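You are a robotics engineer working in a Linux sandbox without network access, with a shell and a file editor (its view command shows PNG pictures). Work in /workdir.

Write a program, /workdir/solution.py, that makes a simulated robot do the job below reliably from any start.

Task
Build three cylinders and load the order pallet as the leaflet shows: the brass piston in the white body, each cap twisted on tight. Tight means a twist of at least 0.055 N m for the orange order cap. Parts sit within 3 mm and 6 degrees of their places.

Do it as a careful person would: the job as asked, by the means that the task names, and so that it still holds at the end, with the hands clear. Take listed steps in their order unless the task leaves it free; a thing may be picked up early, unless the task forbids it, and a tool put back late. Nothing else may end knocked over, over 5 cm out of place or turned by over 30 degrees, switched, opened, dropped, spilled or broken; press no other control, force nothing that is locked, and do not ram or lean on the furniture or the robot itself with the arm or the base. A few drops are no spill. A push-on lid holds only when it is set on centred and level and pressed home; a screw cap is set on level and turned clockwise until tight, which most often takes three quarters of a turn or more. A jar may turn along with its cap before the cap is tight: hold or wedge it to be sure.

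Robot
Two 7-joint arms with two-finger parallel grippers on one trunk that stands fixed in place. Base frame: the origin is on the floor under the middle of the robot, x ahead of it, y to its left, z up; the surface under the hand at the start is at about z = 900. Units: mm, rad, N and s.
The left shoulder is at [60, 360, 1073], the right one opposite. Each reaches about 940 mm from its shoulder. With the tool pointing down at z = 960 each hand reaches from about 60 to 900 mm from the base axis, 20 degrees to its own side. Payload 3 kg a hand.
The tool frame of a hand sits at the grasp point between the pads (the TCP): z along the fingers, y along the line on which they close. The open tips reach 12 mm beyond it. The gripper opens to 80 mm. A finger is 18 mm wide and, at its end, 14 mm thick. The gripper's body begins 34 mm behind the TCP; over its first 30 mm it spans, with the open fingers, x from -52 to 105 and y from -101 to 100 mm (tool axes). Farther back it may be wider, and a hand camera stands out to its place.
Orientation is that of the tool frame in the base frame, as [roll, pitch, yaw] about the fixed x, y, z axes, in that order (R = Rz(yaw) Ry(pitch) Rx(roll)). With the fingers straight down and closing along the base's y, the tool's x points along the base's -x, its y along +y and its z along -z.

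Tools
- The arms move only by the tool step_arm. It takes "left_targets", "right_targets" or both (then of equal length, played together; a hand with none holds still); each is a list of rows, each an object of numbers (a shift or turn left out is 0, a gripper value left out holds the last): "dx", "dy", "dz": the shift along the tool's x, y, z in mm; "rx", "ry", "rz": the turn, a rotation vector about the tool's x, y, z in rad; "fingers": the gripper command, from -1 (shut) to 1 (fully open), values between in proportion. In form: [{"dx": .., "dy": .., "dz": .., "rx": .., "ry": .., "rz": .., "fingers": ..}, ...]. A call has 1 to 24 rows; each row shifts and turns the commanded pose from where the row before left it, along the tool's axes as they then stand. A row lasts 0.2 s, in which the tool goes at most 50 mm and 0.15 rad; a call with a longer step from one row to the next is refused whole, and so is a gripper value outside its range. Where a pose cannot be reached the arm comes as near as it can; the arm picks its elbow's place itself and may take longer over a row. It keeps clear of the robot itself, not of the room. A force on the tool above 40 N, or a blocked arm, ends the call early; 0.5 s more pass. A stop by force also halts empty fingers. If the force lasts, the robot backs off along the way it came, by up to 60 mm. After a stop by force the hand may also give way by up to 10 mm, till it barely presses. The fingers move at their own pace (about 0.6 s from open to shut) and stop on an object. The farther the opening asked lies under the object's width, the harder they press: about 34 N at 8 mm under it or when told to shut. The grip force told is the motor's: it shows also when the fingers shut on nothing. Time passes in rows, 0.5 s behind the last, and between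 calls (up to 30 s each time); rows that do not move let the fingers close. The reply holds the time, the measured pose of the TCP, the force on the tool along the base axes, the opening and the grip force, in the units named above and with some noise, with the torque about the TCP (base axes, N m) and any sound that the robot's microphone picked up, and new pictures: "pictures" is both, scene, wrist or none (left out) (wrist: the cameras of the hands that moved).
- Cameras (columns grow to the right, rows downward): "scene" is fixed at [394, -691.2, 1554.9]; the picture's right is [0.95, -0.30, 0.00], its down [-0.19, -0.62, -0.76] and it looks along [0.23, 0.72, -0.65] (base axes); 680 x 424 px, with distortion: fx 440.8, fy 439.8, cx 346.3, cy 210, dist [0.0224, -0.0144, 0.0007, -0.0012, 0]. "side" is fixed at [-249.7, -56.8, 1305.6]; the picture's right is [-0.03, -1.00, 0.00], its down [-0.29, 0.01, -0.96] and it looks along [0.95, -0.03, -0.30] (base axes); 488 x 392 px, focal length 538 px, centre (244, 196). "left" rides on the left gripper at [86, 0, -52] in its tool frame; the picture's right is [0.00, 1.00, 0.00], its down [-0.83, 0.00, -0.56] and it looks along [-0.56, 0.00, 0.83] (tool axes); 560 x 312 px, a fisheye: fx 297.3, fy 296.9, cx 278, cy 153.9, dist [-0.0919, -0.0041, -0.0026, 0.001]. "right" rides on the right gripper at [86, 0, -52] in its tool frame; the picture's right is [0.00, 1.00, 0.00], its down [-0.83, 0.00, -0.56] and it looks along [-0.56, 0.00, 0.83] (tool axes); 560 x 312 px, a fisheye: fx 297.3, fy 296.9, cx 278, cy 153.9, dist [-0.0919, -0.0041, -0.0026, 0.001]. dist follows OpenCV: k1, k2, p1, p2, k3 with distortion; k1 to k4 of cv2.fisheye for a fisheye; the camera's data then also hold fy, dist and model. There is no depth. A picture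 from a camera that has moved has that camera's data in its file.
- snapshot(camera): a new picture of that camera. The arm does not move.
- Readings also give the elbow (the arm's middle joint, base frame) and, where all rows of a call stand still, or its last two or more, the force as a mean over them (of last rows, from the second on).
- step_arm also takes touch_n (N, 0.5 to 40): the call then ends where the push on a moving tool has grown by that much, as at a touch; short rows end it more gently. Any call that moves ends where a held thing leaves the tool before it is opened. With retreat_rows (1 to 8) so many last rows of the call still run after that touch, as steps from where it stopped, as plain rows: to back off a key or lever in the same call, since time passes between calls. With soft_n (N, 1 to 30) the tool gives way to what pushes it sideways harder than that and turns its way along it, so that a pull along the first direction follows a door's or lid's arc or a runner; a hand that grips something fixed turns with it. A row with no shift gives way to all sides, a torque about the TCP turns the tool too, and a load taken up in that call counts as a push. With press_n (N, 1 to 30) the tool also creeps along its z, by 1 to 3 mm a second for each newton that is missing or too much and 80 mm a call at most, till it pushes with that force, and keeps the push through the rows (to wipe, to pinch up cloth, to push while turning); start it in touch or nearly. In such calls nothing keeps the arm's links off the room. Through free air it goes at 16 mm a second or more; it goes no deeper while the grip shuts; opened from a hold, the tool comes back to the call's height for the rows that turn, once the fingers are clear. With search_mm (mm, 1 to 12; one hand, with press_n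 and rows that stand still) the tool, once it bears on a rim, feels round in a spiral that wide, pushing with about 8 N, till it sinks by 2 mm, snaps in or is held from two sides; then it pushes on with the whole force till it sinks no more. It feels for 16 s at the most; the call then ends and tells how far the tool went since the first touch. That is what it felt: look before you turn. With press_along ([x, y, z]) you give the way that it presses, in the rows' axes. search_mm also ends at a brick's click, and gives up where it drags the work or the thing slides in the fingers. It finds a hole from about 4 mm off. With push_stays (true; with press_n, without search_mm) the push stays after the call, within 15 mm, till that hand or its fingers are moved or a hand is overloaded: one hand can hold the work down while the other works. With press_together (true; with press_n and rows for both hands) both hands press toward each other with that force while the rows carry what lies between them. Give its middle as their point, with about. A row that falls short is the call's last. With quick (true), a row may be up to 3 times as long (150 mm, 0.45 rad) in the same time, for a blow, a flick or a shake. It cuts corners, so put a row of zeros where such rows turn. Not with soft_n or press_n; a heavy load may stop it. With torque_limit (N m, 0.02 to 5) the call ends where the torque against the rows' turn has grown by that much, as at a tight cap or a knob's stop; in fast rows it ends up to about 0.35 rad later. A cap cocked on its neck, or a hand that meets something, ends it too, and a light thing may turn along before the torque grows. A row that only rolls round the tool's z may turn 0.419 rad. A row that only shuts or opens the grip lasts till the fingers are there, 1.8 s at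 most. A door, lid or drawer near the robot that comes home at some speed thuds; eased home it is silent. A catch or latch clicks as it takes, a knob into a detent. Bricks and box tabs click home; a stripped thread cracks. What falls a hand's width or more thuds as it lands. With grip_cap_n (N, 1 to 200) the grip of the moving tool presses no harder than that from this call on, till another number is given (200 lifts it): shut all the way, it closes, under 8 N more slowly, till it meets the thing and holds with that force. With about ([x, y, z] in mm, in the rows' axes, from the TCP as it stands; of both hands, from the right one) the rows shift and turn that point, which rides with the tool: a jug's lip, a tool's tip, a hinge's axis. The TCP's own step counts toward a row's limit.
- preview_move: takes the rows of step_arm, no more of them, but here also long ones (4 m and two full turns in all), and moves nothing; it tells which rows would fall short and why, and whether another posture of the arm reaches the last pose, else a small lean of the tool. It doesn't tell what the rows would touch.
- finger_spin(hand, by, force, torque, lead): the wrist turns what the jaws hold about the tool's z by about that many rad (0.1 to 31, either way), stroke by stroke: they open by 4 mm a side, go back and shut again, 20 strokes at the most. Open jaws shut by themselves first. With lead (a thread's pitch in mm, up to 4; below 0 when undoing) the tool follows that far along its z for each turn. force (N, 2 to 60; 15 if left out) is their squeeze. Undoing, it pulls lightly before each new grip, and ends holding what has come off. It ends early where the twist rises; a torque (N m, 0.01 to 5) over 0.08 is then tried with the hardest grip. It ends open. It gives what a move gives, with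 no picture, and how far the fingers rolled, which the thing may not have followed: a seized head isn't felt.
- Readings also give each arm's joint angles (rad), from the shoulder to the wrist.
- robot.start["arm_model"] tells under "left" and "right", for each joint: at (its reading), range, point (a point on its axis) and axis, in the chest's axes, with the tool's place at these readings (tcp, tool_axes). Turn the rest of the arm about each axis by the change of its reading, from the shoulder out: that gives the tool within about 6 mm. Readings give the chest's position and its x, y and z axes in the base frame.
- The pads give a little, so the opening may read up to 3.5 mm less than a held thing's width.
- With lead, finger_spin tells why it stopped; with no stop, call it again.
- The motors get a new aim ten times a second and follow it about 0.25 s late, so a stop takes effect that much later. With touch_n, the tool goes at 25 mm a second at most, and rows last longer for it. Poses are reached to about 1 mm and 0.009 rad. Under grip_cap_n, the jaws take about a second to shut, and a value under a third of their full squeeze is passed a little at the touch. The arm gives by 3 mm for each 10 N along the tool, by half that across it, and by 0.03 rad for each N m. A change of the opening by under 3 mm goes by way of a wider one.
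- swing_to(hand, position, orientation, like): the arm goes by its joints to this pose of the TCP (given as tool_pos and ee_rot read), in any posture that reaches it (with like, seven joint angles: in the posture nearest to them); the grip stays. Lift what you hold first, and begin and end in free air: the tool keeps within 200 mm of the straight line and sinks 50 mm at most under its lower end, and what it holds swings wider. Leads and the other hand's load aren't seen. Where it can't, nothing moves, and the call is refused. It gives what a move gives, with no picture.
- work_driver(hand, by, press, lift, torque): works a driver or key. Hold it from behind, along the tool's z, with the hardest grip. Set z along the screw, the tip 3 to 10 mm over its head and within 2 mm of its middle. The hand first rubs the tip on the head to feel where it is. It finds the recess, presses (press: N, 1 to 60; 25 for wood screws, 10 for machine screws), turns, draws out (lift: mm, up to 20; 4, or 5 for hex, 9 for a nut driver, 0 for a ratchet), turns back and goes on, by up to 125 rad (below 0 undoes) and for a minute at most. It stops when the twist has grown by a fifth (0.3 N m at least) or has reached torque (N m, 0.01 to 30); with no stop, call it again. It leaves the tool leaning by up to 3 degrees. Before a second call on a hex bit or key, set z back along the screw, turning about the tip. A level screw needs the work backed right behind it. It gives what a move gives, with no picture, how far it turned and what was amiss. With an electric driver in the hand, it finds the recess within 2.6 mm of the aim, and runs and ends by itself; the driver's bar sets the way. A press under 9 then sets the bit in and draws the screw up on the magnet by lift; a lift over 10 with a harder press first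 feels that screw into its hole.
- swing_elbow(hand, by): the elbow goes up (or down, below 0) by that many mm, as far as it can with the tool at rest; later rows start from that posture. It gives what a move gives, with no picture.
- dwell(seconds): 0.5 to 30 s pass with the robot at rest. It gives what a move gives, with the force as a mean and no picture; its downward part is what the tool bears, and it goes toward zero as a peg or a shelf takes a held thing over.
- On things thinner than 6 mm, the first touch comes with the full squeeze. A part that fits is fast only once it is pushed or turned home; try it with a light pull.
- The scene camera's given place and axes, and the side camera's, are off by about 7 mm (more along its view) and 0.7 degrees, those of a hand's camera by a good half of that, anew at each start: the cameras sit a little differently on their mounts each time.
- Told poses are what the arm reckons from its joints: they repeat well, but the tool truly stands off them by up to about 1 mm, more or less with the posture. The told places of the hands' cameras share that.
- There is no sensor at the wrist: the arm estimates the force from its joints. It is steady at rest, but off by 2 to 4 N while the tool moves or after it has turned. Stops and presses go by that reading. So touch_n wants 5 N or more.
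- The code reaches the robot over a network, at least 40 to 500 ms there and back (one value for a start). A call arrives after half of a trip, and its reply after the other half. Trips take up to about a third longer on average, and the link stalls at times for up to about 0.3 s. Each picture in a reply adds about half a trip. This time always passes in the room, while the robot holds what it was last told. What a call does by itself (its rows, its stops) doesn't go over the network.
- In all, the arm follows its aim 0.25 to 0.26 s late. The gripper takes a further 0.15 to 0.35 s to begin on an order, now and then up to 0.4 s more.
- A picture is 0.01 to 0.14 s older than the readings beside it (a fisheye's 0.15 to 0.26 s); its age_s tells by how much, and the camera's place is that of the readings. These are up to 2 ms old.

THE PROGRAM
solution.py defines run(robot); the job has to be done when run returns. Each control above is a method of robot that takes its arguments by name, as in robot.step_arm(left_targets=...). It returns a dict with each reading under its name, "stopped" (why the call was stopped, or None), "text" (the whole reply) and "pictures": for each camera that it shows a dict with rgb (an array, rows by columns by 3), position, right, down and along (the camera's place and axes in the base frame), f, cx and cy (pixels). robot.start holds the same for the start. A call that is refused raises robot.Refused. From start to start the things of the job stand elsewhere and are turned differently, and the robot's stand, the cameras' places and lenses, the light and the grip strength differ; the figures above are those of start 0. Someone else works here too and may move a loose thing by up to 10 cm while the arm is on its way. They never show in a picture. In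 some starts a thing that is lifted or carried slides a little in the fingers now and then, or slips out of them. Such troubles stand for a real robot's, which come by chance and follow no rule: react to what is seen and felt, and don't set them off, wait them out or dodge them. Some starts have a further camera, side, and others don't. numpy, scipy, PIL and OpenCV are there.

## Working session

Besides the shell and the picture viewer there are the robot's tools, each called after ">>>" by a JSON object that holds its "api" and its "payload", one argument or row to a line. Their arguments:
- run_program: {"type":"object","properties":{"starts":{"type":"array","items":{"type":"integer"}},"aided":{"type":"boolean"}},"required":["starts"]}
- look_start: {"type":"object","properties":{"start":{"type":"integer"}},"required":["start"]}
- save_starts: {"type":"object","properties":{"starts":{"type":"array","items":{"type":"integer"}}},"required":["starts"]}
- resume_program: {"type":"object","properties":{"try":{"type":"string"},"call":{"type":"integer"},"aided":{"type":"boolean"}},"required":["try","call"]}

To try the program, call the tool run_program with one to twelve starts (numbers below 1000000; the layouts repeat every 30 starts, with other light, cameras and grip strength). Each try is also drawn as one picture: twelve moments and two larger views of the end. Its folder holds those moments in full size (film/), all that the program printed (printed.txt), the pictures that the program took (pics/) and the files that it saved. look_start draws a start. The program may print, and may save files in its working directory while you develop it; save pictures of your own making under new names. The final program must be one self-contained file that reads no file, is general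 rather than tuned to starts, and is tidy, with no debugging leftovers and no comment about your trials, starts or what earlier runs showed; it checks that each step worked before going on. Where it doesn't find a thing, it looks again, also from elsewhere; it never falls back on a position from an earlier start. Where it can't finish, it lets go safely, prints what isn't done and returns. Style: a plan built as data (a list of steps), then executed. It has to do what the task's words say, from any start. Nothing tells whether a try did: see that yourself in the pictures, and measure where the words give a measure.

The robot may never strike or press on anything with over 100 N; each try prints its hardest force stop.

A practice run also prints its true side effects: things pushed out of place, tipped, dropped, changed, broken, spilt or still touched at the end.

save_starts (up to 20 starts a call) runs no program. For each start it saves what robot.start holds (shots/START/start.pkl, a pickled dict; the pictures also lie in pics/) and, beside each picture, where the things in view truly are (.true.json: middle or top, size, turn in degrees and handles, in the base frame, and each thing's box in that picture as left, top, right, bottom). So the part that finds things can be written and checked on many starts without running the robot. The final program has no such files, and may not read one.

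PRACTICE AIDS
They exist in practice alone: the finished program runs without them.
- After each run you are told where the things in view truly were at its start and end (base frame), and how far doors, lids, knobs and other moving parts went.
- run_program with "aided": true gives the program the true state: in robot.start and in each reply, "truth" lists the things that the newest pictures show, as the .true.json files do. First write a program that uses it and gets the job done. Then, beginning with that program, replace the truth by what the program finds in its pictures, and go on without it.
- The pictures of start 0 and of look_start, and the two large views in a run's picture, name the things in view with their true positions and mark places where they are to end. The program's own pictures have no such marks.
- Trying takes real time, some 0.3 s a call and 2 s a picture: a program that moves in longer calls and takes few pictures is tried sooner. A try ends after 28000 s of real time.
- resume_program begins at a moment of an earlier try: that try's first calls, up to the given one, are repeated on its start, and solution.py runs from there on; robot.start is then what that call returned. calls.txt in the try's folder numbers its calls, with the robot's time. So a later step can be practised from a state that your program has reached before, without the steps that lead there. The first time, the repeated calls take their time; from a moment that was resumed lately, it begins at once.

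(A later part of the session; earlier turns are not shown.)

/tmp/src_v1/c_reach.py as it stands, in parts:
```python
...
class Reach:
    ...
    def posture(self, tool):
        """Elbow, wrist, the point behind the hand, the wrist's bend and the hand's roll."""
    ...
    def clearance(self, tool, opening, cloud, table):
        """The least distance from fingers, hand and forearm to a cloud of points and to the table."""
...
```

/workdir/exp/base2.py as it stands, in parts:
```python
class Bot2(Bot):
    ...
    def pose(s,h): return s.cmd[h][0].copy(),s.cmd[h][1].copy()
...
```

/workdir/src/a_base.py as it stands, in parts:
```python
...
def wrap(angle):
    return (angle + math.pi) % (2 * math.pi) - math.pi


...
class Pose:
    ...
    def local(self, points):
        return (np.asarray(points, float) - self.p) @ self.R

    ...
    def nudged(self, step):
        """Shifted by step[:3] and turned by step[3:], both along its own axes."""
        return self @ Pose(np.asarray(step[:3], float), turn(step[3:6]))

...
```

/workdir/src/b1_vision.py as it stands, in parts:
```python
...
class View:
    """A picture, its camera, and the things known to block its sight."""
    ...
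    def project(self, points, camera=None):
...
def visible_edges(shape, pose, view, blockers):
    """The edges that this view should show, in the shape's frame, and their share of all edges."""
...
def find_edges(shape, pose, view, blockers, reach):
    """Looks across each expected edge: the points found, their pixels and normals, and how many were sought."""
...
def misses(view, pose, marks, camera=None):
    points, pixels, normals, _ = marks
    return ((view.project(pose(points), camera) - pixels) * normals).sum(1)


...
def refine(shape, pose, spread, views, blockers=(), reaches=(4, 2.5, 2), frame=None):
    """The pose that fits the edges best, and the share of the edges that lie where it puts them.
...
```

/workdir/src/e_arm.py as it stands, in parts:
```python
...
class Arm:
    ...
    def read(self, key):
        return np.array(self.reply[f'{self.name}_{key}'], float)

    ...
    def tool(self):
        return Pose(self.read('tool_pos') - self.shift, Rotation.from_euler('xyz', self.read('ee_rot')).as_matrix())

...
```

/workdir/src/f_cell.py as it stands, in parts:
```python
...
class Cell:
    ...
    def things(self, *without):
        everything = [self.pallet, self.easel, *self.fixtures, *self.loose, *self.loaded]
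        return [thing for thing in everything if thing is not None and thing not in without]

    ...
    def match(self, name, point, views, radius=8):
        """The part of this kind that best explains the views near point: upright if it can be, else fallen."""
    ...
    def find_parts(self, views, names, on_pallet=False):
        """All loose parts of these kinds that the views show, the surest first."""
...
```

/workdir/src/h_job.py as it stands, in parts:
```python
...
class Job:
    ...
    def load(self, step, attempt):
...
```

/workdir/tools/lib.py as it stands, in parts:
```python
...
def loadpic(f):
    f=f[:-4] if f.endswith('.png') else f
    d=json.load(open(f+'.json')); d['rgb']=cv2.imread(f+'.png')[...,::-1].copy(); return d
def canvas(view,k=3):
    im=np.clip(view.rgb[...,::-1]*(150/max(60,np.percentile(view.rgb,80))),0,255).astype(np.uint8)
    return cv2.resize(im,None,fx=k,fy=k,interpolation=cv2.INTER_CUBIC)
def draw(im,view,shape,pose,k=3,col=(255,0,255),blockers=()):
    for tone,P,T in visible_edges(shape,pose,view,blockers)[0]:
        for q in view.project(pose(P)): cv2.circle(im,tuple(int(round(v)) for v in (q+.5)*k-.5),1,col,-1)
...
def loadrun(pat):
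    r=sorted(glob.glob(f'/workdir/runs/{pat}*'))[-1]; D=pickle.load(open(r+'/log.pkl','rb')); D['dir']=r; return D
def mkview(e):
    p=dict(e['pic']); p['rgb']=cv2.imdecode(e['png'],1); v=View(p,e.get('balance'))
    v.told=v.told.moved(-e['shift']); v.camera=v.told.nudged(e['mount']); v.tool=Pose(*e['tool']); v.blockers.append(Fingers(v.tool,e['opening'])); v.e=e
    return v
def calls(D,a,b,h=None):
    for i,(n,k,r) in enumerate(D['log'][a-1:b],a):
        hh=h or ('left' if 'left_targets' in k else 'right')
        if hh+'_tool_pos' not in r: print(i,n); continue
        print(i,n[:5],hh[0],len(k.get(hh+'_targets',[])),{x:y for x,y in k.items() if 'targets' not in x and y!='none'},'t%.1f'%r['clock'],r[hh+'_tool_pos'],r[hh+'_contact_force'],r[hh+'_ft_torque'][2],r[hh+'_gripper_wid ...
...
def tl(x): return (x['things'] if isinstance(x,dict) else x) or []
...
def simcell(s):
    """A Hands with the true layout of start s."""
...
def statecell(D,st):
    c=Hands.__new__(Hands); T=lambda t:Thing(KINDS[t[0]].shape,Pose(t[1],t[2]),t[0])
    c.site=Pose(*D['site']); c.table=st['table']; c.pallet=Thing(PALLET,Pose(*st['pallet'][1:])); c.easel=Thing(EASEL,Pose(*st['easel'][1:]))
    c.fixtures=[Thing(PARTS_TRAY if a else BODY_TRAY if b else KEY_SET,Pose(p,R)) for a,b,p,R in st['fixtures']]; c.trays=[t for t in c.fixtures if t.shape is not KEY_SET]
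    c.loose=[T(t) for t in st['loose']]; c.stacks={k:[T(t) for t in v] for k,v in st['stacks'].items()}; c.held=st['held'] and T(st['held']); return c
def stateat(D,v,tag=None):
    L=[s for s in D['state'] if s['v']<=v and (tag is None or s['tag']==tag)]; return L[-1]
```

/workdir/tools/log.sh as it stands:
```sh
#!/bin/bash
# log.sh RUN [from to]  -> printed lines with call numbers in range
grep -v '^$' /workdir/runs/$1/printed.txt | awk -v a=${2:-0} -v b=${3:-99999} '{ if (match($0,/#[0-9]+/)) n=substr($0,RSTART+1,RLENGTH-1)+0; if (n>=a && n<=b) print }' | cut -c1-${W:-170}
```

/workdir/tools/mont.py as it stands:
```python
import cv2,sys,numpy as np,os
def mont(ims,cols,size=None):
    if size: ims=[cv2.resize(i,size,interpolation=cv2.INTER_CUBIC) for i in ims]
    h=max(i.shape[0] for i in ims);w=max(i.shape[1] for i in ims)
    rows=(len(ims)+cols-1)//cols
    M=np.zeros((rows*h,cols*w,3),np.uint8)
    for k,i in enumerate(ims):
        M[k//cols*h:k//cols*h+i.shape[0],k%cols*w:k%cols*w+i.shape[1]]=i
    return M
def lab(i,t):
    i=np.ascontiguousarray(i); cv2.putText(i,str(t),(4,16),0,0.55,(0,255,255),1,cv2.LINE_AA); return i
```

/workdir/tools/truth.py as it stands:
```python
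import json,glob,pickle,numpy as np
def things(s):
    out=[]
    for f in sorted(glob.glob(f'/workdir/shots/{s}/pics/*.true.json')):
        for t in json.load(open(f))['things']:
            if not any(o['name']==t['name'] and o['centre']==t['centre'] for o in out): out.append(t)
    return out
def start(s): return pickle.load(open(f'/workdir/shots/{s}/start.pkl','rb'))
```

View /tmp/a.png

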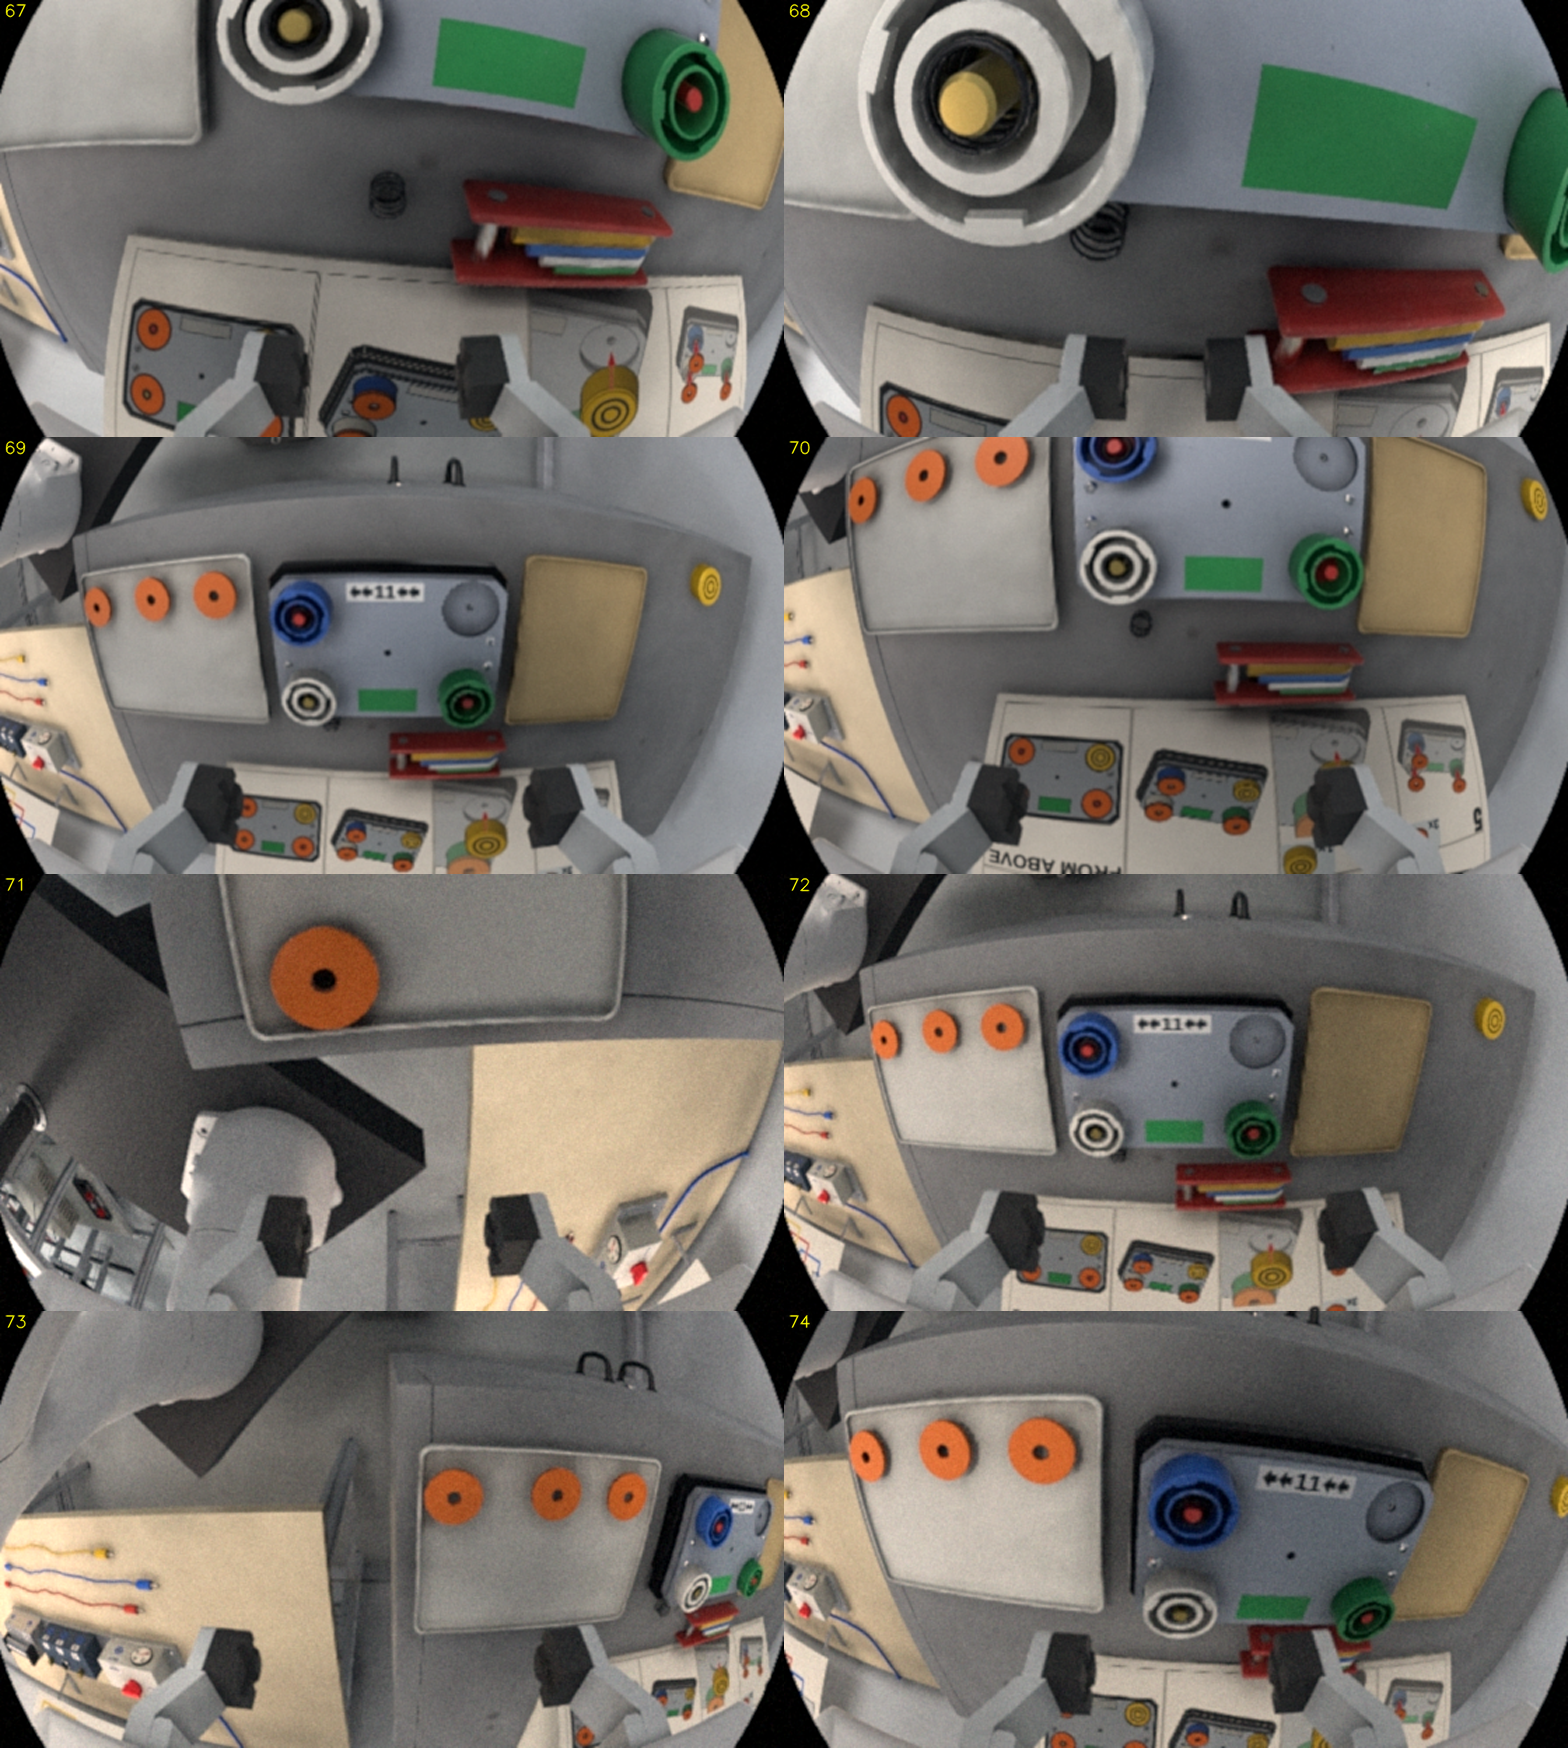

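```bash
cd /workdir; for s in 2 7 8 15 16 19 26 27; do echo "== $s"; grep -h -E "setback|END|stopped" runs/018_start$s/printed.txt | cut -c1-130 | uniq -c | head -24; done; python3 - <<'E'
exec(open('/workdir/tools/lib.py').read())
D=loadrun('018_start19')
st=stateat(D,68); c=statecell(D,st); c.loose=[p for p in c.loose if p.name!='spring']
for i in (69,70,72,73):
    v=mkview(D['views'][i])
    print(i,[(round(float(p.score),2),c.site.local(p.pose.p).round(),round(p.pose.lean,1),round(visible_edges(p.shape,p.pose,v,c.things())[1],2)) for p in c.find_parts([v],['spring'],True)])
    p=c.match('spring',c.site([83,-48,0]),[v]); print('   at truth',p.score,c.site.local(p.pose.p),visible_edges(p.shape,p.pose,v,c.things())[1])
E
```

```text
== 2
      8 setback, load the spring (green pocket): the arm did not get there
      1 END t 562.8 291
== 7
      1 END t 500.5 257
== 8
      1    #98 stopped: stopped in row 8 (left hand): the held thing left the tool; the commanded pose is now the measured one
      1 #98   place raised stopped in row 8 (left hand): the held thing left the tool; the commanded pose i
      1 setback, load the spring (blue pocket): stopped in row 8 (left hand): the held thing left the tool; the commanded pose is now the 
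      1 setback, load the spring (green pocket): the spring has to be gripped in another way
      2 setback, tighten the cap (white pocket): the pallet is not where it was
      1 setback, load the cap (green pocket): the cap has to be gripped in another way
      1 END t 866.8 382
== 15
      1    #74 stopped: stopped in row 1 (left hand): it sank and bears again, or is held from two sides; the commanded pose is now th
      1 #74   SEARCH ['the left tool went since the first touch: [1.7, 0.5, -6.0]', 'stopped in row 1 (left hand): it sank and bears again
      1    #96 stopped: stopped in row 1 (left hand): it sank and bears again, or is held from two sides; the commanded pose is now th
      1 #96   SEARCH ['the left tool went since the first touch: [-2.6, -1.3, -8.6]', 'stopped in row 1 (left hand): it sank and bears aga
      1    #143 stopped: stopped in row 1 (left hand): it sank and bears again, or is held from two sides; the commanded pose is now th
      1 #143   SEARCH ['the left tool went since the first touch: [-2.8, 2.8, -11.8]', 'stopped in row 1 (left hand): it sank and bears ag
      1 setback, load the cap (blue pocket): the cap has to be gripped in another way
      1 setback, tighten the cap (blue pocket): the cap could not be gripped
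      1 END t 916.4 386
== 16
      1 END t 584.4 291
== 19
      8 setback, load the spring (green pocket): the spring is not where it was seen
      1 setback, load the cap (blue pocket): the cap has slipped out
      1 setback, load the cap (blue pocket): the cap is not where it was seen
      1 setback, load the cap (blue pocket): the cap has to be gripped in another way
      1 setback, load the cap (blue pocket): the cap is not where it was seen
      1 END t 719.3 317
== 26
      1    #156 stopped: stopped in row 3 (right hand): the force on the tool passed its limit at 40 N (the readings are from after the
      1 #156   pick raised stopped in row 3 (right hand): the force on the tool passed its limit at 40 N (t
      1 setback, load the spring (green pocket): stopped in row 3 (right hand): the force on the tool passed its limit at 40 N (the readin
      2 setback, load the spring (green pocket): the spring is not where it was seen
      1 setback, load the cap (green pocket): the cap is not where it was seen
      1 END t 798.6 326
== 27
      1    #127 stopped: stopped in row 1 (left hand): it sank and bears again, or is held from two sides; the commanded pose is now th
      1 #127   SEARCH ['the left tool went since the first touch: [-5.4, 3.0, -7.6]', 'stopped in row 1 (left hand): it sank and bears aga
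      1 END t 516.7 249
69 [(0.98, array([-37., -55.,  60.]), 0.0, 0.68), (0.95, array([25., 55., 60.]), 0.0, 0.68), (0.85, array([-125.,   40.,    7.]), 1.6, 1.0), (0.83, array([ 15., -52.,  65.]), 1.6, 1.0), (0.67, array([ 33., 101.,   0.]), 0.0, 0.68), (0.65, array([  2., 100.,   0.]), 0.0, 0.62), (0.64, array([  71., -100.,    0.]), 0.0, 0.68), (0.62, array([  24., -101.,    0.]), 0.0, 0.68), (0.61, array([-147., -229.,    0.]), 0.0, 1.0)]
   at truth 0.8392210960388183 [ 83.   -48.71   0.  ] 0.4864864864864865
70 [(1.0, array([ 29., -57.,  56.]), 0.0, 0.68), (0.85, array([ -10., -325.,    0.]), 0.0, 1.0), (0.8, array([-22., -57.,  60.]), 0.0, 0.73), (0.77, array([28., 60., 67.]), 1.6, 0.89), (0.71, array([ -56., -323.,    0.]), 0.0, 1.0), (0.67, array([  78., -301.,   11.]), 1.6, 1.0), (0.66, array([ -21., -261.,   11.]), 1.6, 1.0), (0.64, array([  50., -301.,   11.]), 1.6, 1.0), (0.55, array([ -39., -189.,   11.]), 1.6, 1.0)]
   at truth 0.9859384072793497 [ 83.78 -49.49   0.  ] 1.0
72 [(0.96, array([ 25., -55.,  56.]), 0.0, 0.65), (0.91, array([25., 54., 60.]), 0.0, 0.68), (0.88, array([-39., -63.,  60.]), 0.0, 0.68), (0.85, array([-123.,   55.,    7.]), 1.6, 1.0), (0.78, array([33., 49., 60.]), 0.0, 0.68), (0.72, array([-4., 99.,  0.]), 0.0, 0.59), (0.66, array([ 34., 100.,   0.]), 0.0, 0.62), (0.64, array([-148., -232.,    0.]), 0.0, 1.0), (0.61, array([  66., -101.,    0.]), 0.0, 0.7), (0.61, array([  23., -101.,    0.]), 0.0, 0.65)]
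   at truth 0.8120389938354492 [ 82.65 -49.91   0.  ] 0.4594594594594595
73 [(0.83, array([-41., -66.,  60.]), 0.0, 0.68), (0.79, array([-130., -159.,    7.]), 1.6, 1.0), (0.64, array([ 21., -63.,  64.]), 1.6, 0.95), (0.62, array([ -3., -92.,   0.]), 0.0, 0.59), (0.6, array([ 136., -357.,    0.]), 0.0, 1.0), (0.57, array([-123., -200.,    7.]), 1.6, 1.0), (0.44, array([-135., -138.,    0.]), 0.0, 1.0)]
   at truth 0.0 [ 82.99 -58.47   0.  ] 0.5945945945945946
```

```bash
cd /workdir; tools/log.sh 018_start26 150 180; echo; tools/log.sh 018_start8 | grep -n -B8 -A6 "pallet is not where" | cut -c1-170 | head -50; python3 - <<'E'
exec(open('/workdir/tools/lib.py').read())
D=loadrun('018_start26'); calls(D,151,160,'right')
E
```

```text
#150   feel_down: short -0.2 err [0.06 0.62] F [-0.3 -1.   0.5]
#150   measure_held: v74 held [-0.75  0.03 19.4 ] ax [ 0.4  -0.03] sh0.90 free [-0.34  0.04 19.06] w13.9
#150   measure_mouth: v74 pallet [688.98  42.19 941.2 ] -45.27 sh0.98 dz0.2 body [0.37 0.55] sh0.91 h-5 p-0.01
#151   feel_down: short -0.4 err [-0.44 -0.57] F [-0.2 -0.1  2.2]
#152   feel_down: short 1.0 err [0.45 0.56] F [-0.4  0.6 -0.5]
#154   place: v75 T white [672, -22] y-10 t0 z[934, 957] | brass [671, -22] y-148 t0 z[937, 958] | black [672, -22] y-107 t0 z[942, 956]
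#154   measure_mouth: v75 pallet [688.54  42.39 941.2 ] -45.28 sh0.99 dz-0.2 body [0.45 0.6 ] sh0.94 h-5 p-0.01
#154   evidence: v75 spring 1.00
#154 t377 pick> right spring at [ 253.73 -226.37    0.  ] cost 1.6 h-5 p-0.30 open 28
#155   measure: v76 True [ 706.02 -294.62  900.2 ] lean 0 [1.0]  T black [706, -296] y-174 t0 z[900, 914]
   #156 stopped: stopped in row 3 (right hand): the force on the tool passed its limit at 40 N (the readings are from after the
#156   pick raised stopped in row 3 (right hand): the force on the tool passed its limit at 40 N (t
setback, load the spring (green pocket): stopped in row 3 (right hand): the force on the tool passed its limit at 40 N (the readings are from after the stop); the command
#160 t395 pick> right spring at [ 249.66 -226.64    0.  ] cost 1.9 h-5 p-0.30 open 28
#162   measure: v78 True [ 706.07 -294.31  900.2 ] lean 0 [1.0]  T black [706, -296] y-174 t0 z[900, 914]
#163   measure: v79 True [ 706.19 -294.8   900.2 ] lean 0 [0.99]  T black [706, -296] y-174 t0 z[900, 914]
#165   feel_down: short 13.8 err [ 3.15 -0.51] F [-1.4  0.7 -0.9]
#165   pick raised the spring is not where it was seen
setback, load the spring (green pocket): the spring is not where it was seen
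#171   seek: [('spring', 0.99, 248, -226)]
#171 t428 pick> right spring at [ 248.8  -226.35    0.  ] cost 1.6 h-15 p-0.30 open 28
#172   measure: v82 True [ 706.36 -294.5   900.2 ] lean 0 [1.0]  T black [706, -296] y-174 t0 z[900, 914]
#173   measure: v83 True [ 706.07 -294.98  900.2 ] lean 0 [0.97]  T black [706, -296] y-174 t0 z[900, 914]
#175   feel_down: short 13.9 err [ 4.2  -0.78] F [ 0.   0.3 -3.3]
#175   pick raised the spring is not where it was seen
setback, load the spring (green pocket): the spring is not where it was seen

236-#219   twist: 0.05/1.15 True press 24 z 970.9 F [ 0.5 -0.6  0.8]
237-#220   twist: 0.03/1.15 True press 24 z 970.9 F [-0.7 -2.   3. ]
238-#221   twist: 0.03/1.15 True press 24 z 970.9 F [ 0.4 -2.8  3.4]
239-#222   twist: 0.09/1.15 True press 24 z 970.8 F [-1.9 -1.   4.4]
240-#223   twist: 0.18/1.15 True press 24 z 970.6 F [-1.1 -0.9  4.4]
241-#224   twist: 1.15/1.15 False press 24 z 968.8 F [ 1.   3.5 24. ]
242-#225   eased z 969.0 F [4.3 1.3 8.3]
243-#227   tighten: False T black [447, 306] y126 t0 z[942, 956] | white [447, 307] y118 t0 z[934, 957] | brass [446, 306] y159 t0 z[937, 958] | orange [447, 307] y125 t0
244:#228   measure_mouth raised the pallet is not where it was
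245:#228   grip_cap raised the pallet is not where it was
246:#228   tighten raised the pallet is not where it was
247:setback, tighten the cap (white pocket): the pallet is not where it was
248-#232   measure_mouth: v97 pallet [415.45 366.24 941.2 ] -3.45 sh0.95 dz-0.1 body [-0.19 -0.21] sh0.15 h50 p-0.00
249-#234   feel_down: short 6.6 err [-0.16  0.02] F [0.9 0.4 0.6]
250-#236   feel_down: short -0.2 err [0.05 0.61] F [1.7 0.7 0.8]
251-#237   grip_cap: left stroke 1.9 raised 0.6 w38.0 h50 p-0.00 z 970.1
252-#238   twist: 0.07/1.15 True press 25 z 969.7 F [ 0.8 -0.8  2.5]
253-#239   twist: 0.12/1.15 True press 25 z 969.5 F [-0.4 -0.7  4. ]
254-#240   twist: 0.06/1.15 True press 25 z 969.4 F [-0.2  0.5  3.7]
255-#241   twist: 0.17/1.15 True press 25 z 969.2 F [1.2 0.5 3.6]
256-#242   twist: 1.14/1.15 False press 25 z 968.8 F [-1.1  2.7 24.1]
257-#243   eased z 969.0 F [2.5 0.9 7.6]
258-#245   tighten: False T black [451, 307] y41 t0 z[942, 956] | white [450, 307] y32 t0 z[934, 957] | brass [451, 307] y74 t0 z[937, 958] | orange [450, 307] y38 t0 z[9
259:#246   measure_mouth raised the pallet is not where it was
260:#246   grip_cap raised the pallet is not where it was
261:#246   tighten raised the pallet is not where it was
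262:setback, tighten the cap (white pocket): the pallet is not where it was
263-#250   measure_mouth: v102 pallet [421.53 367.33 941.2 ] -5.95 sh0.99 dz0.3 body [ 0.4  -0.85] sh0.25 h50 p-0.00
264-#252   feel_down: short 6.7 err [-0.63 -0.3 ] F [0.2 0.7 2. ]
265-#254   feel_down: short -0.1 err [-0.47 -0.36] F [ 0.1 -0.7  1.7]
266-#255   grip_cap: left stroke 1.9 raised 0.7 w38.0 h50 p-0.00 z 970.3
267-#256   twist: 0.11/1.15 True press 25 z 969.9 F [-1.5  0.2  4.1]
268-#257   twist: 0.05/1.15 True press 25 z 969.9 F [-1.   0.3  3.1]
151 step_ r 4 {'touch_n': 6} t372.0 [671.8, -23.7, 977.8] [-0.2, -0.1, 2.2] 0.09 13.9 35.3 
152 step_ r 6 {'touch_n': 6} t374.1 [672.1, -22.3, 970.7] [-0.4, 0.6, -0.5] 0.02 13.9 35.1 
153 step_ r 1 {} t375.7 [672.1, -22.3, 970.9] [-0.5, 0.4, -0.7] -0.01 24.0 0.1 
154 step_ r 3 {'pictures': 'wrist'} t377.2 [671.5, -22.0, 1021.7] [-0.6, 0.6, -4.1] -0.13 24.0 0.1 
155 step_ r 13 {'pictures': 'wrist'} t382.2 [711.5, -302.1, 994.5] [0.5, 0.1, -1.3] -0.08 49.0 0.1 
156 step_ r 3 {'pictures': 'wrist'} t383.6 [709.2, -299.7, 966.6] [0.7, -0.6, -2.2] -0.07 30.1 0.0 stopped in row 3 (
157 step_ r 1 {} t385.4 [709.4, -299.8, 966.9] [-0.7, -0.8, -2.0] -0.13 40.0 0.1 
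158 step_ r 1 {} t386.5 [709.9, -299.9, 1005.6] [-1.0, 0.0, -3.4] 0.05 40.0 0.1 
159 step_ r 22 {} t392.1 [400.4, -402.9, 1222.7] [-0.9, -0.2, -2.6] 0.06 40.0 0.1 
160 step_ r 0 {'pictures': 'wrist'} t395.3 [400.5, -402.5, 1222.8] [-1.9, -0.5, -3.4] 0.03 40.0 0.0 
```

```bash
cd /workdir; tools/log.sh 018_start26 176 200 | head -20; python3 - <<'E'
exec(open('/workdir/tools/lib.py').read())
D=loadrun('018_start26'); st=stateat(D,76); c=statecell(D,st)
print('easel',c.site.local(c.easel.pose.p),math.degrees(c.easel.pose.heading-c.site.heading))
T=things(26)
for t in T:
    if t['size'][0]>45: print(t['name'],c.site.local(t['centre']),t['size'],t['yaw'])
t=simcell(26); print('true easel',c.site.local(t.easel.pose.p),math.degrees(t.easel.pose.heading-c.site.heading))
for i in (156,165,175):
    r=D['log'][i-1][2]; tool=Pose(np.array(r['right_tool_pos'])-D['views'][76]['shift'],Rotation.from_euler('xyz',r['right_ee_rot']).as_matrix())
    R=t.arms[1].reach
    print(i,c.site.local(tool.p),R.clearance(tool,28,c.easel.cloud,900),R.clearance(tool,28,t.easel.cloud,900),r['right_elbow'],R.posture(tool)[0],r['right_joint angles'],r['right_contact_force'])
print([l for l in D['log'][155][2]['text'].split('\n')])
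ims=[]
for i in (76,79):
    v=mkview(D['views'][i]); im=canvas(v,1.6); 
    for q in v.project(c.easel.cloud): cv2.circle(im,tuple(int(x) for x in q*1.6),1,(0,255,255),-1)
    ims.append(im)
cv2.imwrite('/tmp/a.png',mont(ims,2))
E
ls runs/018_start26 runs/018_start26/film; tail -30 runs/018_start26/calls.txt | head -3
```

```text
#181   seek: [('spring', 0.99, 250, -226)]
#181 t456 pick> right spring at [ 250.87 -226.87    0.  ] cost 1.6 h-5 p-0.30 open 28
#182   measure: v86 True [ 706.31 -294.37  900.2 ] lean 0 [1.0]  T black [706, -296] y-174 t0 z[900, 914]
#183   measure: v87 True [ 706.29 -294.63  900.2 ] lean 0 [1.0]  T black [706, -296] y-174 t0 z[900, 914]
#185   feel_down: short -0.7 err [-0.23 -0.61] F [ 0.   0.4 -1.6]
#186   pick: w13.9 held [-1.99  0.62 18.44] ax [16.93  0.03] sh0.00
#188   measure_held: v88 held [-1.35  1.06 18.63] ax [16.99  0.03] sh0.80 free [-2.5   1.05 19.53] w13.9
#188   measure_mouth: v88 pallet [689.21  42.11 941.2 ] -45.39 sh1.00 dz-0.0 body [0.29 0.03] sh0.93 h-110 p-0.29
#189   feel_down: short 0.2 err [ 0.2  -0.25] F [ 0.6 -0.3  0.4]
#189   measure_held: v89 held [-1.57  0.98 18.57] ax [17.17  0.03] sh0.76 free [-2.46  0.96 19.27] w13.9
#189   measure_mouth: v89 pallet [689.    41.94 941.2 ] -45.50 sh0.93 dz0.2 body [0.32 0.27] sh0.94 h-110 p-0.29
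#190   feel_down: short -0.3 err [-0.1   0.53] F [ 2.2 -0.4  0.8]
#191   feel_down: short 0.3 err [ 0.08 -0.9 ] F [-2.9  0.  -0.6]
#193   place: v90 T green [753, 58] y-90 t0 z[934, 959] | black [753, 59] y80 t0 z[942, 956] | red [752, 58] y5 t0 z[937, 958]
#193   measure_mouth: v90 pallet [688.67  42.47 941.2 ] -45.43 sh0.99 dz0.8 body [ 0.36 -0.07] sh0.92 h-110 p-0.30
#193   evidence: v90 spring 1.00
#193 t490 pick> right cap at [ -35.65 -205.32    3.9 ] cost 0.9 h-5 p-0.00 open 46
#195   measure: v91 True [517.76 -78.18 904.1 ] lean 0 [1.0]  T orange [518, -79] y45 t0 z[904, 912]
#196   measure: v92 True [516.15 -77.69 904.1 ] lean 0 [0.69]  T orange [518, -79] y45 t0 z[904, 912]
#198   feel_down: short 0.2 err [0.58 0.08] F [-0.3  1.1  0.5]
easel [138.59  35.     0.  ] -0.16370222718023716
order parts tray [  10.25 -207.25    3.8 ] [200.0, 156.0, 9.0] -135.0
order pallet [ 0.85 -0.76 19.8 ] [122.0, 176.0, 41.0] 135.0
order leaflet [233.56  31.92 132.8 ] [420.0, 193.0, 265.0] -135.0
true easel [137.06  32.15  -0.2 ] -0.13761234820855953
156 [ 253.83 -226.78   66.3 ] -10.51272800477912 -10.288089854840848 [288.9, -312.0, 1301.0] [ 288.9  -352.71 1305.67] [0.342, 0.559, -0.389, 1.566, 0.45, 1.286, 0.675] [0.7, -0.6, -2.2]
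165 [ 254.32 -227.71   32.7 ] 3.0822528691502526 4.159974984942508 [297.0, -308.9, 1290.9] [ 297.7  -352.24 1296.67] [0.337, 0.597, -0.377, 1.593, 0.469, 1.227, 0.651] [-1.4, 0.7, -0.9]
175 [ 253.05 -228.55   32.8 ] 9.659295690424072 10.112784341617054 [292.0, -300.1, 1294.9] [ 291.34 -353.33 1303.27] [0.407, 0.586, -0.461, 1.641, 0.552, 1.189, 0.773] [0.0, 0.3, -3.3]
['clock: 383.6', 'left_tool_pos: [400.6, 399.7, 1222.7]', 'left_ee_rot: [3.14, 0.0, 3.136]', 'left_contact_force: [0.4, 0.2, 0.6]', 'left_ft_torque: [-0.01, -0.14, -0.07]', 'left_gripper_width: 23.8', 'left_grip_force: 0.0', 'left_joint angles: [0.178, -0.695, -0.204, 2.307, -0.133, 1.52, 0.021]', 'left_elbow: [-74.9, 400.9, 1367.0]', 'right_tool_pos: [709.2, -299.7, 966.6]', 'right_ee_rot: [3.136, -0.3, 2.276]', 'right_contact_force: [0.7, -0.6, -2.2]', 'right_ft_torque: [0.01, 0.0, -0.07]', 'right_gripper_width: 30.1', 'right_grip_force: 0.0', 'right_joint angles: [0.342, 0.559, -0.389, 1.566, 0.45, 1.286, 0.675]', 'right_elbow: [288.9, -312.0, 1301.0]', "right joints allow a turn about the tool's z of: [1.571, -4.538]", 'chest position: [-0.2, -0.1, 1072.9]', 'chest axes: [[1.0, 0.0, 0.0002], [0.0, 1.0, 0.0001], [-0.0002, -0.0001, 1.0]]', 'stops so far: 1, the hardest at 40 N', 'stopped in row 3 (right hand): the force on the tool passed its limit at 40 N (the readings are from after the stop); the commanded pose is now the measured one']
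runs/018_start26:
calls.txt
film
film.png
log.pkl
pics
printed.txt
solution.py

runs/018_start26/film:
00_0s.png
01_26s.png
02_73s.png
03_99s.png
04_135s.png
05_171s.png
06_242s.png
07_301s.png
08_382s.png
09_481s.png
10_687s.png
11_799s.png
297 744.2 s step_arm
298 745.9 s step_arm
299 748.9 s step_arm
```

View /tmp/a.png

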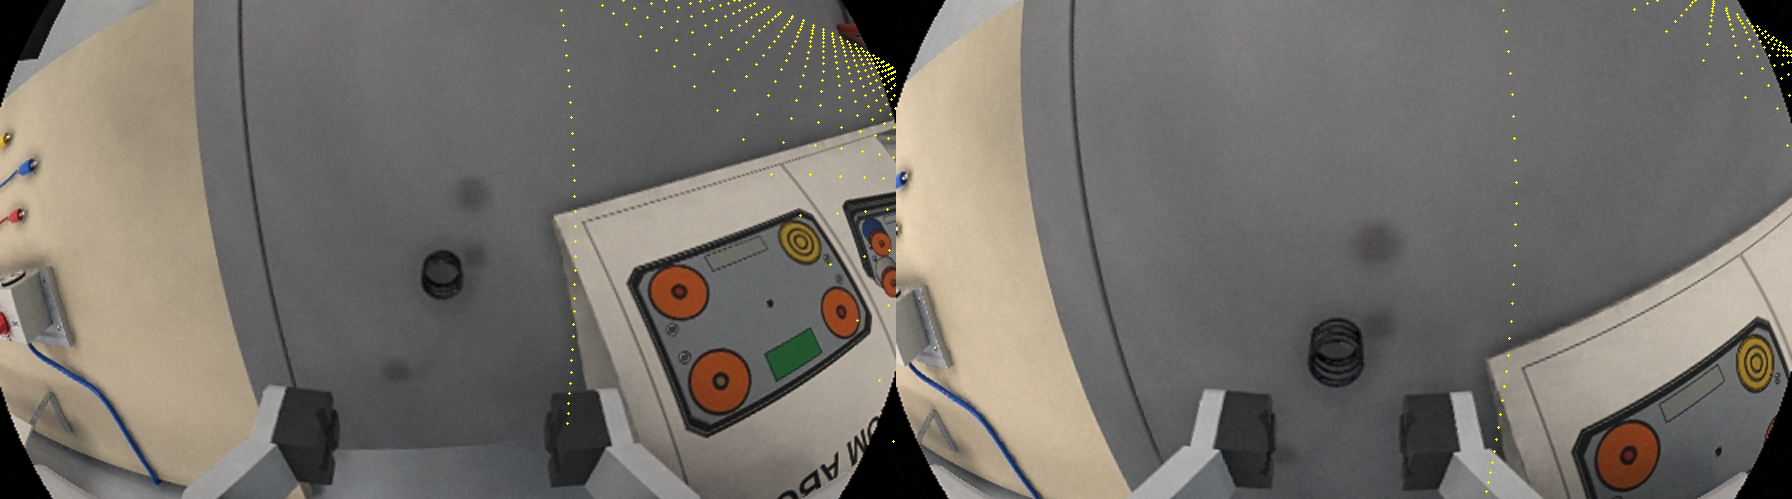

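```bash
cd /workdir; python3 - <<'E'
exec(open('/workdir/tools/lib.py').read())
a=cv2.imread('runs/018_start26/film/08_382s.png'); print(a.shape)
ims=[cv2.resize(a,None,fx=900/a.shape[1],fy=900/a.shape[1])]
for s in (26,5,11):
    p=loadpic(sorted(glob.glob(f'shots/{s}/pics/*scene.png'))[0]); v=View(p); t=simcell(s); im=canvas(v,3)
    ims.append(cv2.resize(cv2.getRectSubPix(im,(900,ims[0].shape[0]),tuple(map(float,v.project(t.easel.pose([90,-60,90]))*3))),(900,ims[0].shape[0])))
cv2.imwrite('/tmp/a.png',mont(ims,2))
E
```

```text
(400, 640, 3)
```

View /tmp/a.png

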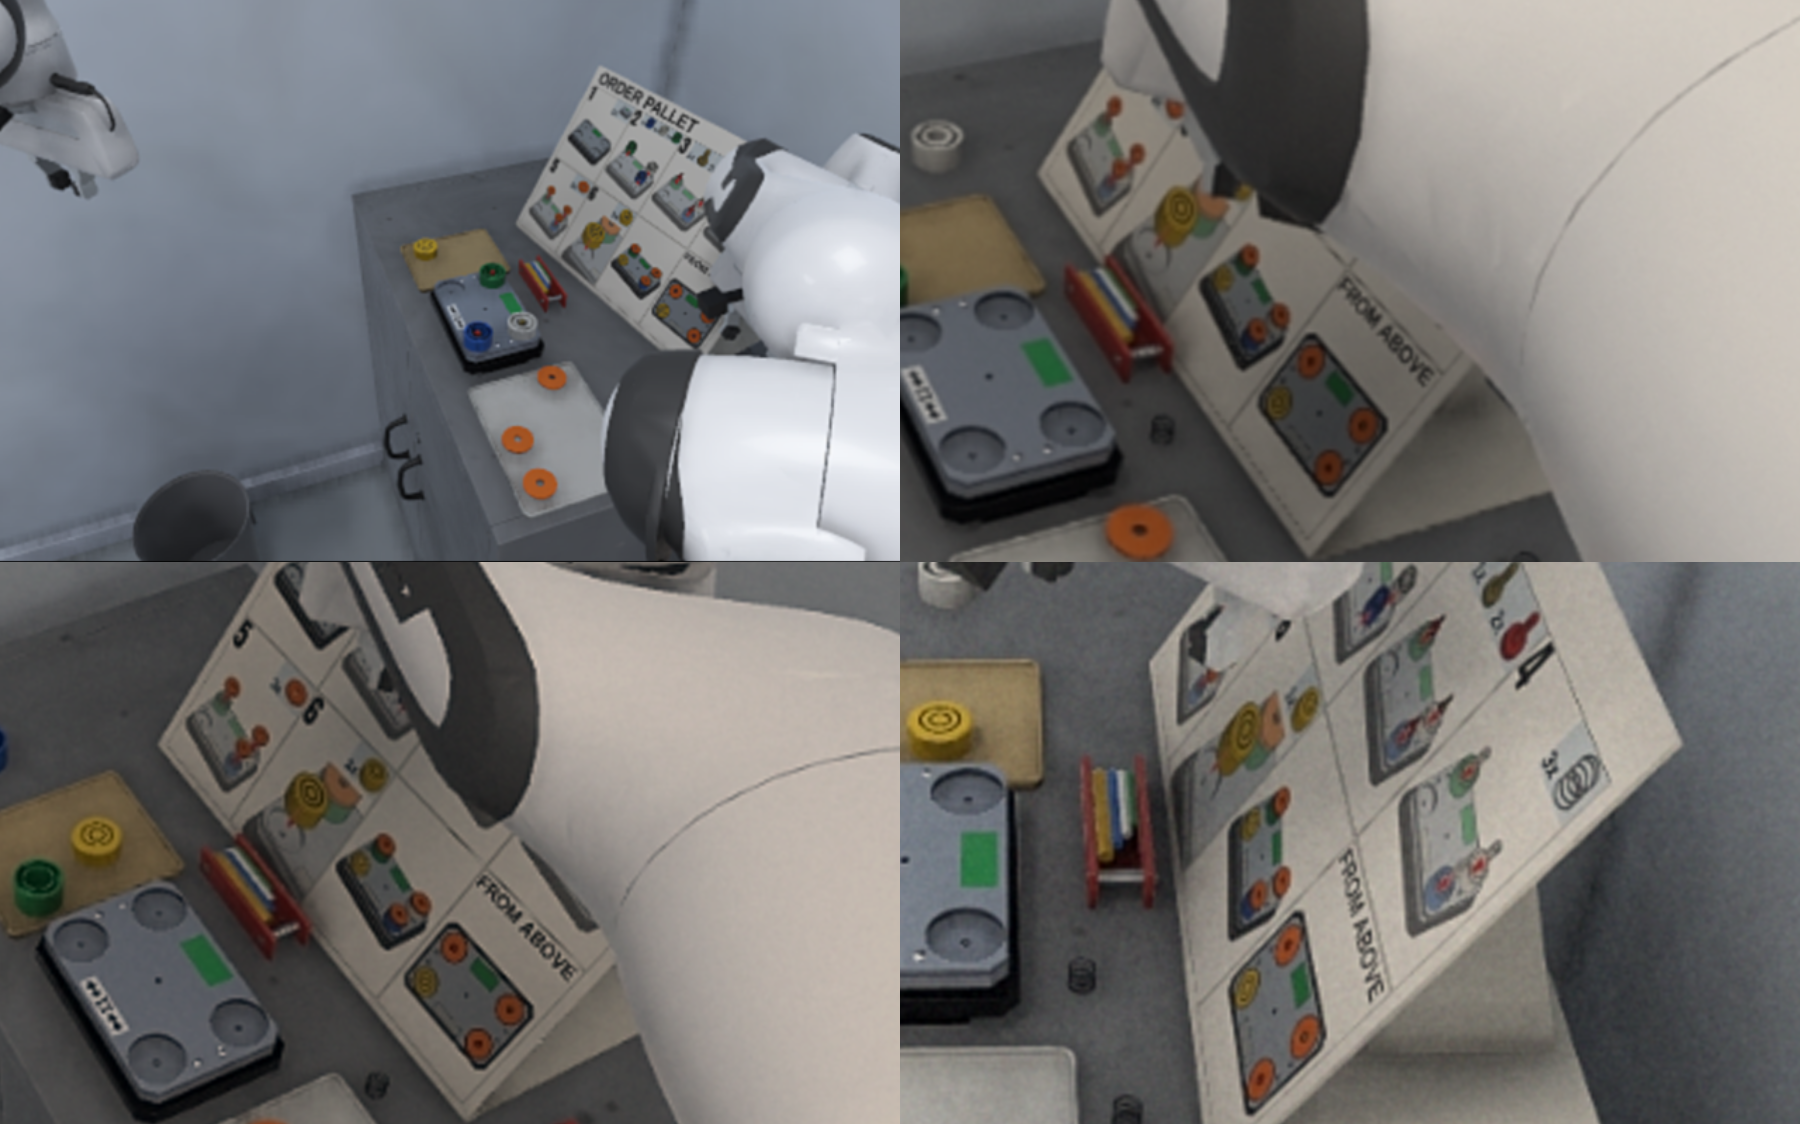

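```bash
cd /workdir; cat > /tmp/tray.py <<'E'
exec(open('/workdir/tools/lib.py').read())
ims=[]
for s in (2,7,8,15,16,19,26,27):
    D=pickle.load(open(f'runs/018_start{s}/log.pkl','rb')); st=D['state'][0]; c=statecell(D,st)
    V=[mkview(e) for e in D['views'][:st['v']] if 'scan' in e['tag']]
    T={t['name']:t for e in D['views'][:st['v']] for t in tl(e['truth'])}
    off=np.array(T['order pallet']['centre'][:2])-c.site.p[:2]
    out=[]
    for tr,n in zip(c.trays,('order parts tray','order body tray')):
        t=T[n]; tp=np.array([*(np.array(t['centre'][:2])-off),c.table]); th=math.radians(t['yaw']+90); th=tr.pose.heading+wrap(2*(th-tr.pose.heading))/2
        e=lambda p:'%s %.1f'%(p.local(tp)[:2].round(1),math.degrees(wrap(th-p.heading)))
        pose,sh=refine(tr.shape,tr.pose,[3,3,0,0,0,0.03],V,c.things(tr))
        # signed residual of each side in mm
        res=[]
        for k,sg in ((0,-1),(0,1),(1,-1),(1,1)):
            r=[]
            for v in V:
                m=find_edges(tr.shape,pose,v,c.things(tr),3); sel=np.abs(m[0][:,k]-sg*tr.shape.half[k])<.01
                d=np.zeros(3); d[k]=sg
                a=misses(v,pose,m); b=misses(v,pose.nudged([*d,0,0,0]),m)
                r+=list((-a/(b-a+1e-9))[sel])
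            res.append(np.median(r) if r else np.nan)
        out.append('%s -> %s sh%.2f sides %s'%(e(tr.pose),e(pose),sh,np.array(res).round(1)))
    print(s,' | '.join(out))
    if s==19:
        for i in (71,91):
            v=mkview(D['views'][i]); im=canvas(v,4)
            for t in c.trays: draw(im,v,t.shape,t.pose,4,(255,0,255))
            ims.append(im[:800,400:1900])
cv2.imwrite('/tmp/a.png',mont(ims,1))
E
python3 /tmp/tray.py
```

```text
2 [-0.6  2. ] -0.0 -> [-0.7  0.9] -0.0 sh0.82 sides [-0.3 -0.  -0.3 -0.1] | [ 0.5 -0. ] 0.2 -> [ 0.3 -0. ] 0.2 sh0.76 sides [1.4 0.3 0.2 0.2]
7 [  0.1 -15.6] 0.2 -> [  0.2 -10.3] -0.0 sh0.71 sides [0.1 0.2 0.6 1.9] | [0.5 1.8] -0.1 -> [-0.6 -0.2] 0.2 sh0.75 sides [ 1.   0.5  0.4 -0.5]
8 [-2.1  3. ] -0.2 -> [-1.2  1.8] -0.2 sh0.82 sides [ 0.5  0.8 -0.3  0.1] | [-0.7  1. ] -0.2 -> [-0.5  0.6] 0.2 sh0.77 sides [0.1 1.4 0.8 0. ]
15 [-1.2  2. ] -0.3 -> [-1.2  0.9] -0.2 sh0.82 sides [ 0.2  0.2 -0.   0.2] | [1.  0.4] -0.3 -> [0.5 0.1] -0.1 sh0.87 sides [0.4 0.7 0.2 0.2]
16 [-1.1  1.9] -0.5 -> [-0.9  0.7] -0.1 sh0.81 sides [0.  0.2 0.2 0.5] | [ 1. -0.] 0.7 -> [ 0.2 -0.1] -0.0 sh0.71 sides [2.  0.4 0.6 0.4]
19 [1.1 2.8] 0.4 -> [1.6 1.9] -0.3 sh0.60 sides [ 0.2  0.2 -1.4  0.4] | [ 0.  -0.3] 0.4 -> [-0.5 -0.1] 0.3 sh0.71 sides [-0.2  1.1  0.4 -0. ]
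26 [-0.6 -0.1] -0.5 -> [-0.4 -0.5] 0.0 sh0.85 sides [0.2 0.2 0.  0.1] | [ 1.7 -0.3] -0.5 -> [ 0.4 -0.5] -0.4 sh0.77 sides [0.5 1.  0.3 1. ]
27 [-0.8  1. ] -0.1 -> [-0.3  0.9] -0.1 sh0.86 sides [ 0.  -0.  -1.2 -0. ] | [-0.2  1. ] 0.2 -> [-0.2  0.2] 0.1 sh0.85 sides [ 0.6  0.4 -0.2 -0. ]
```

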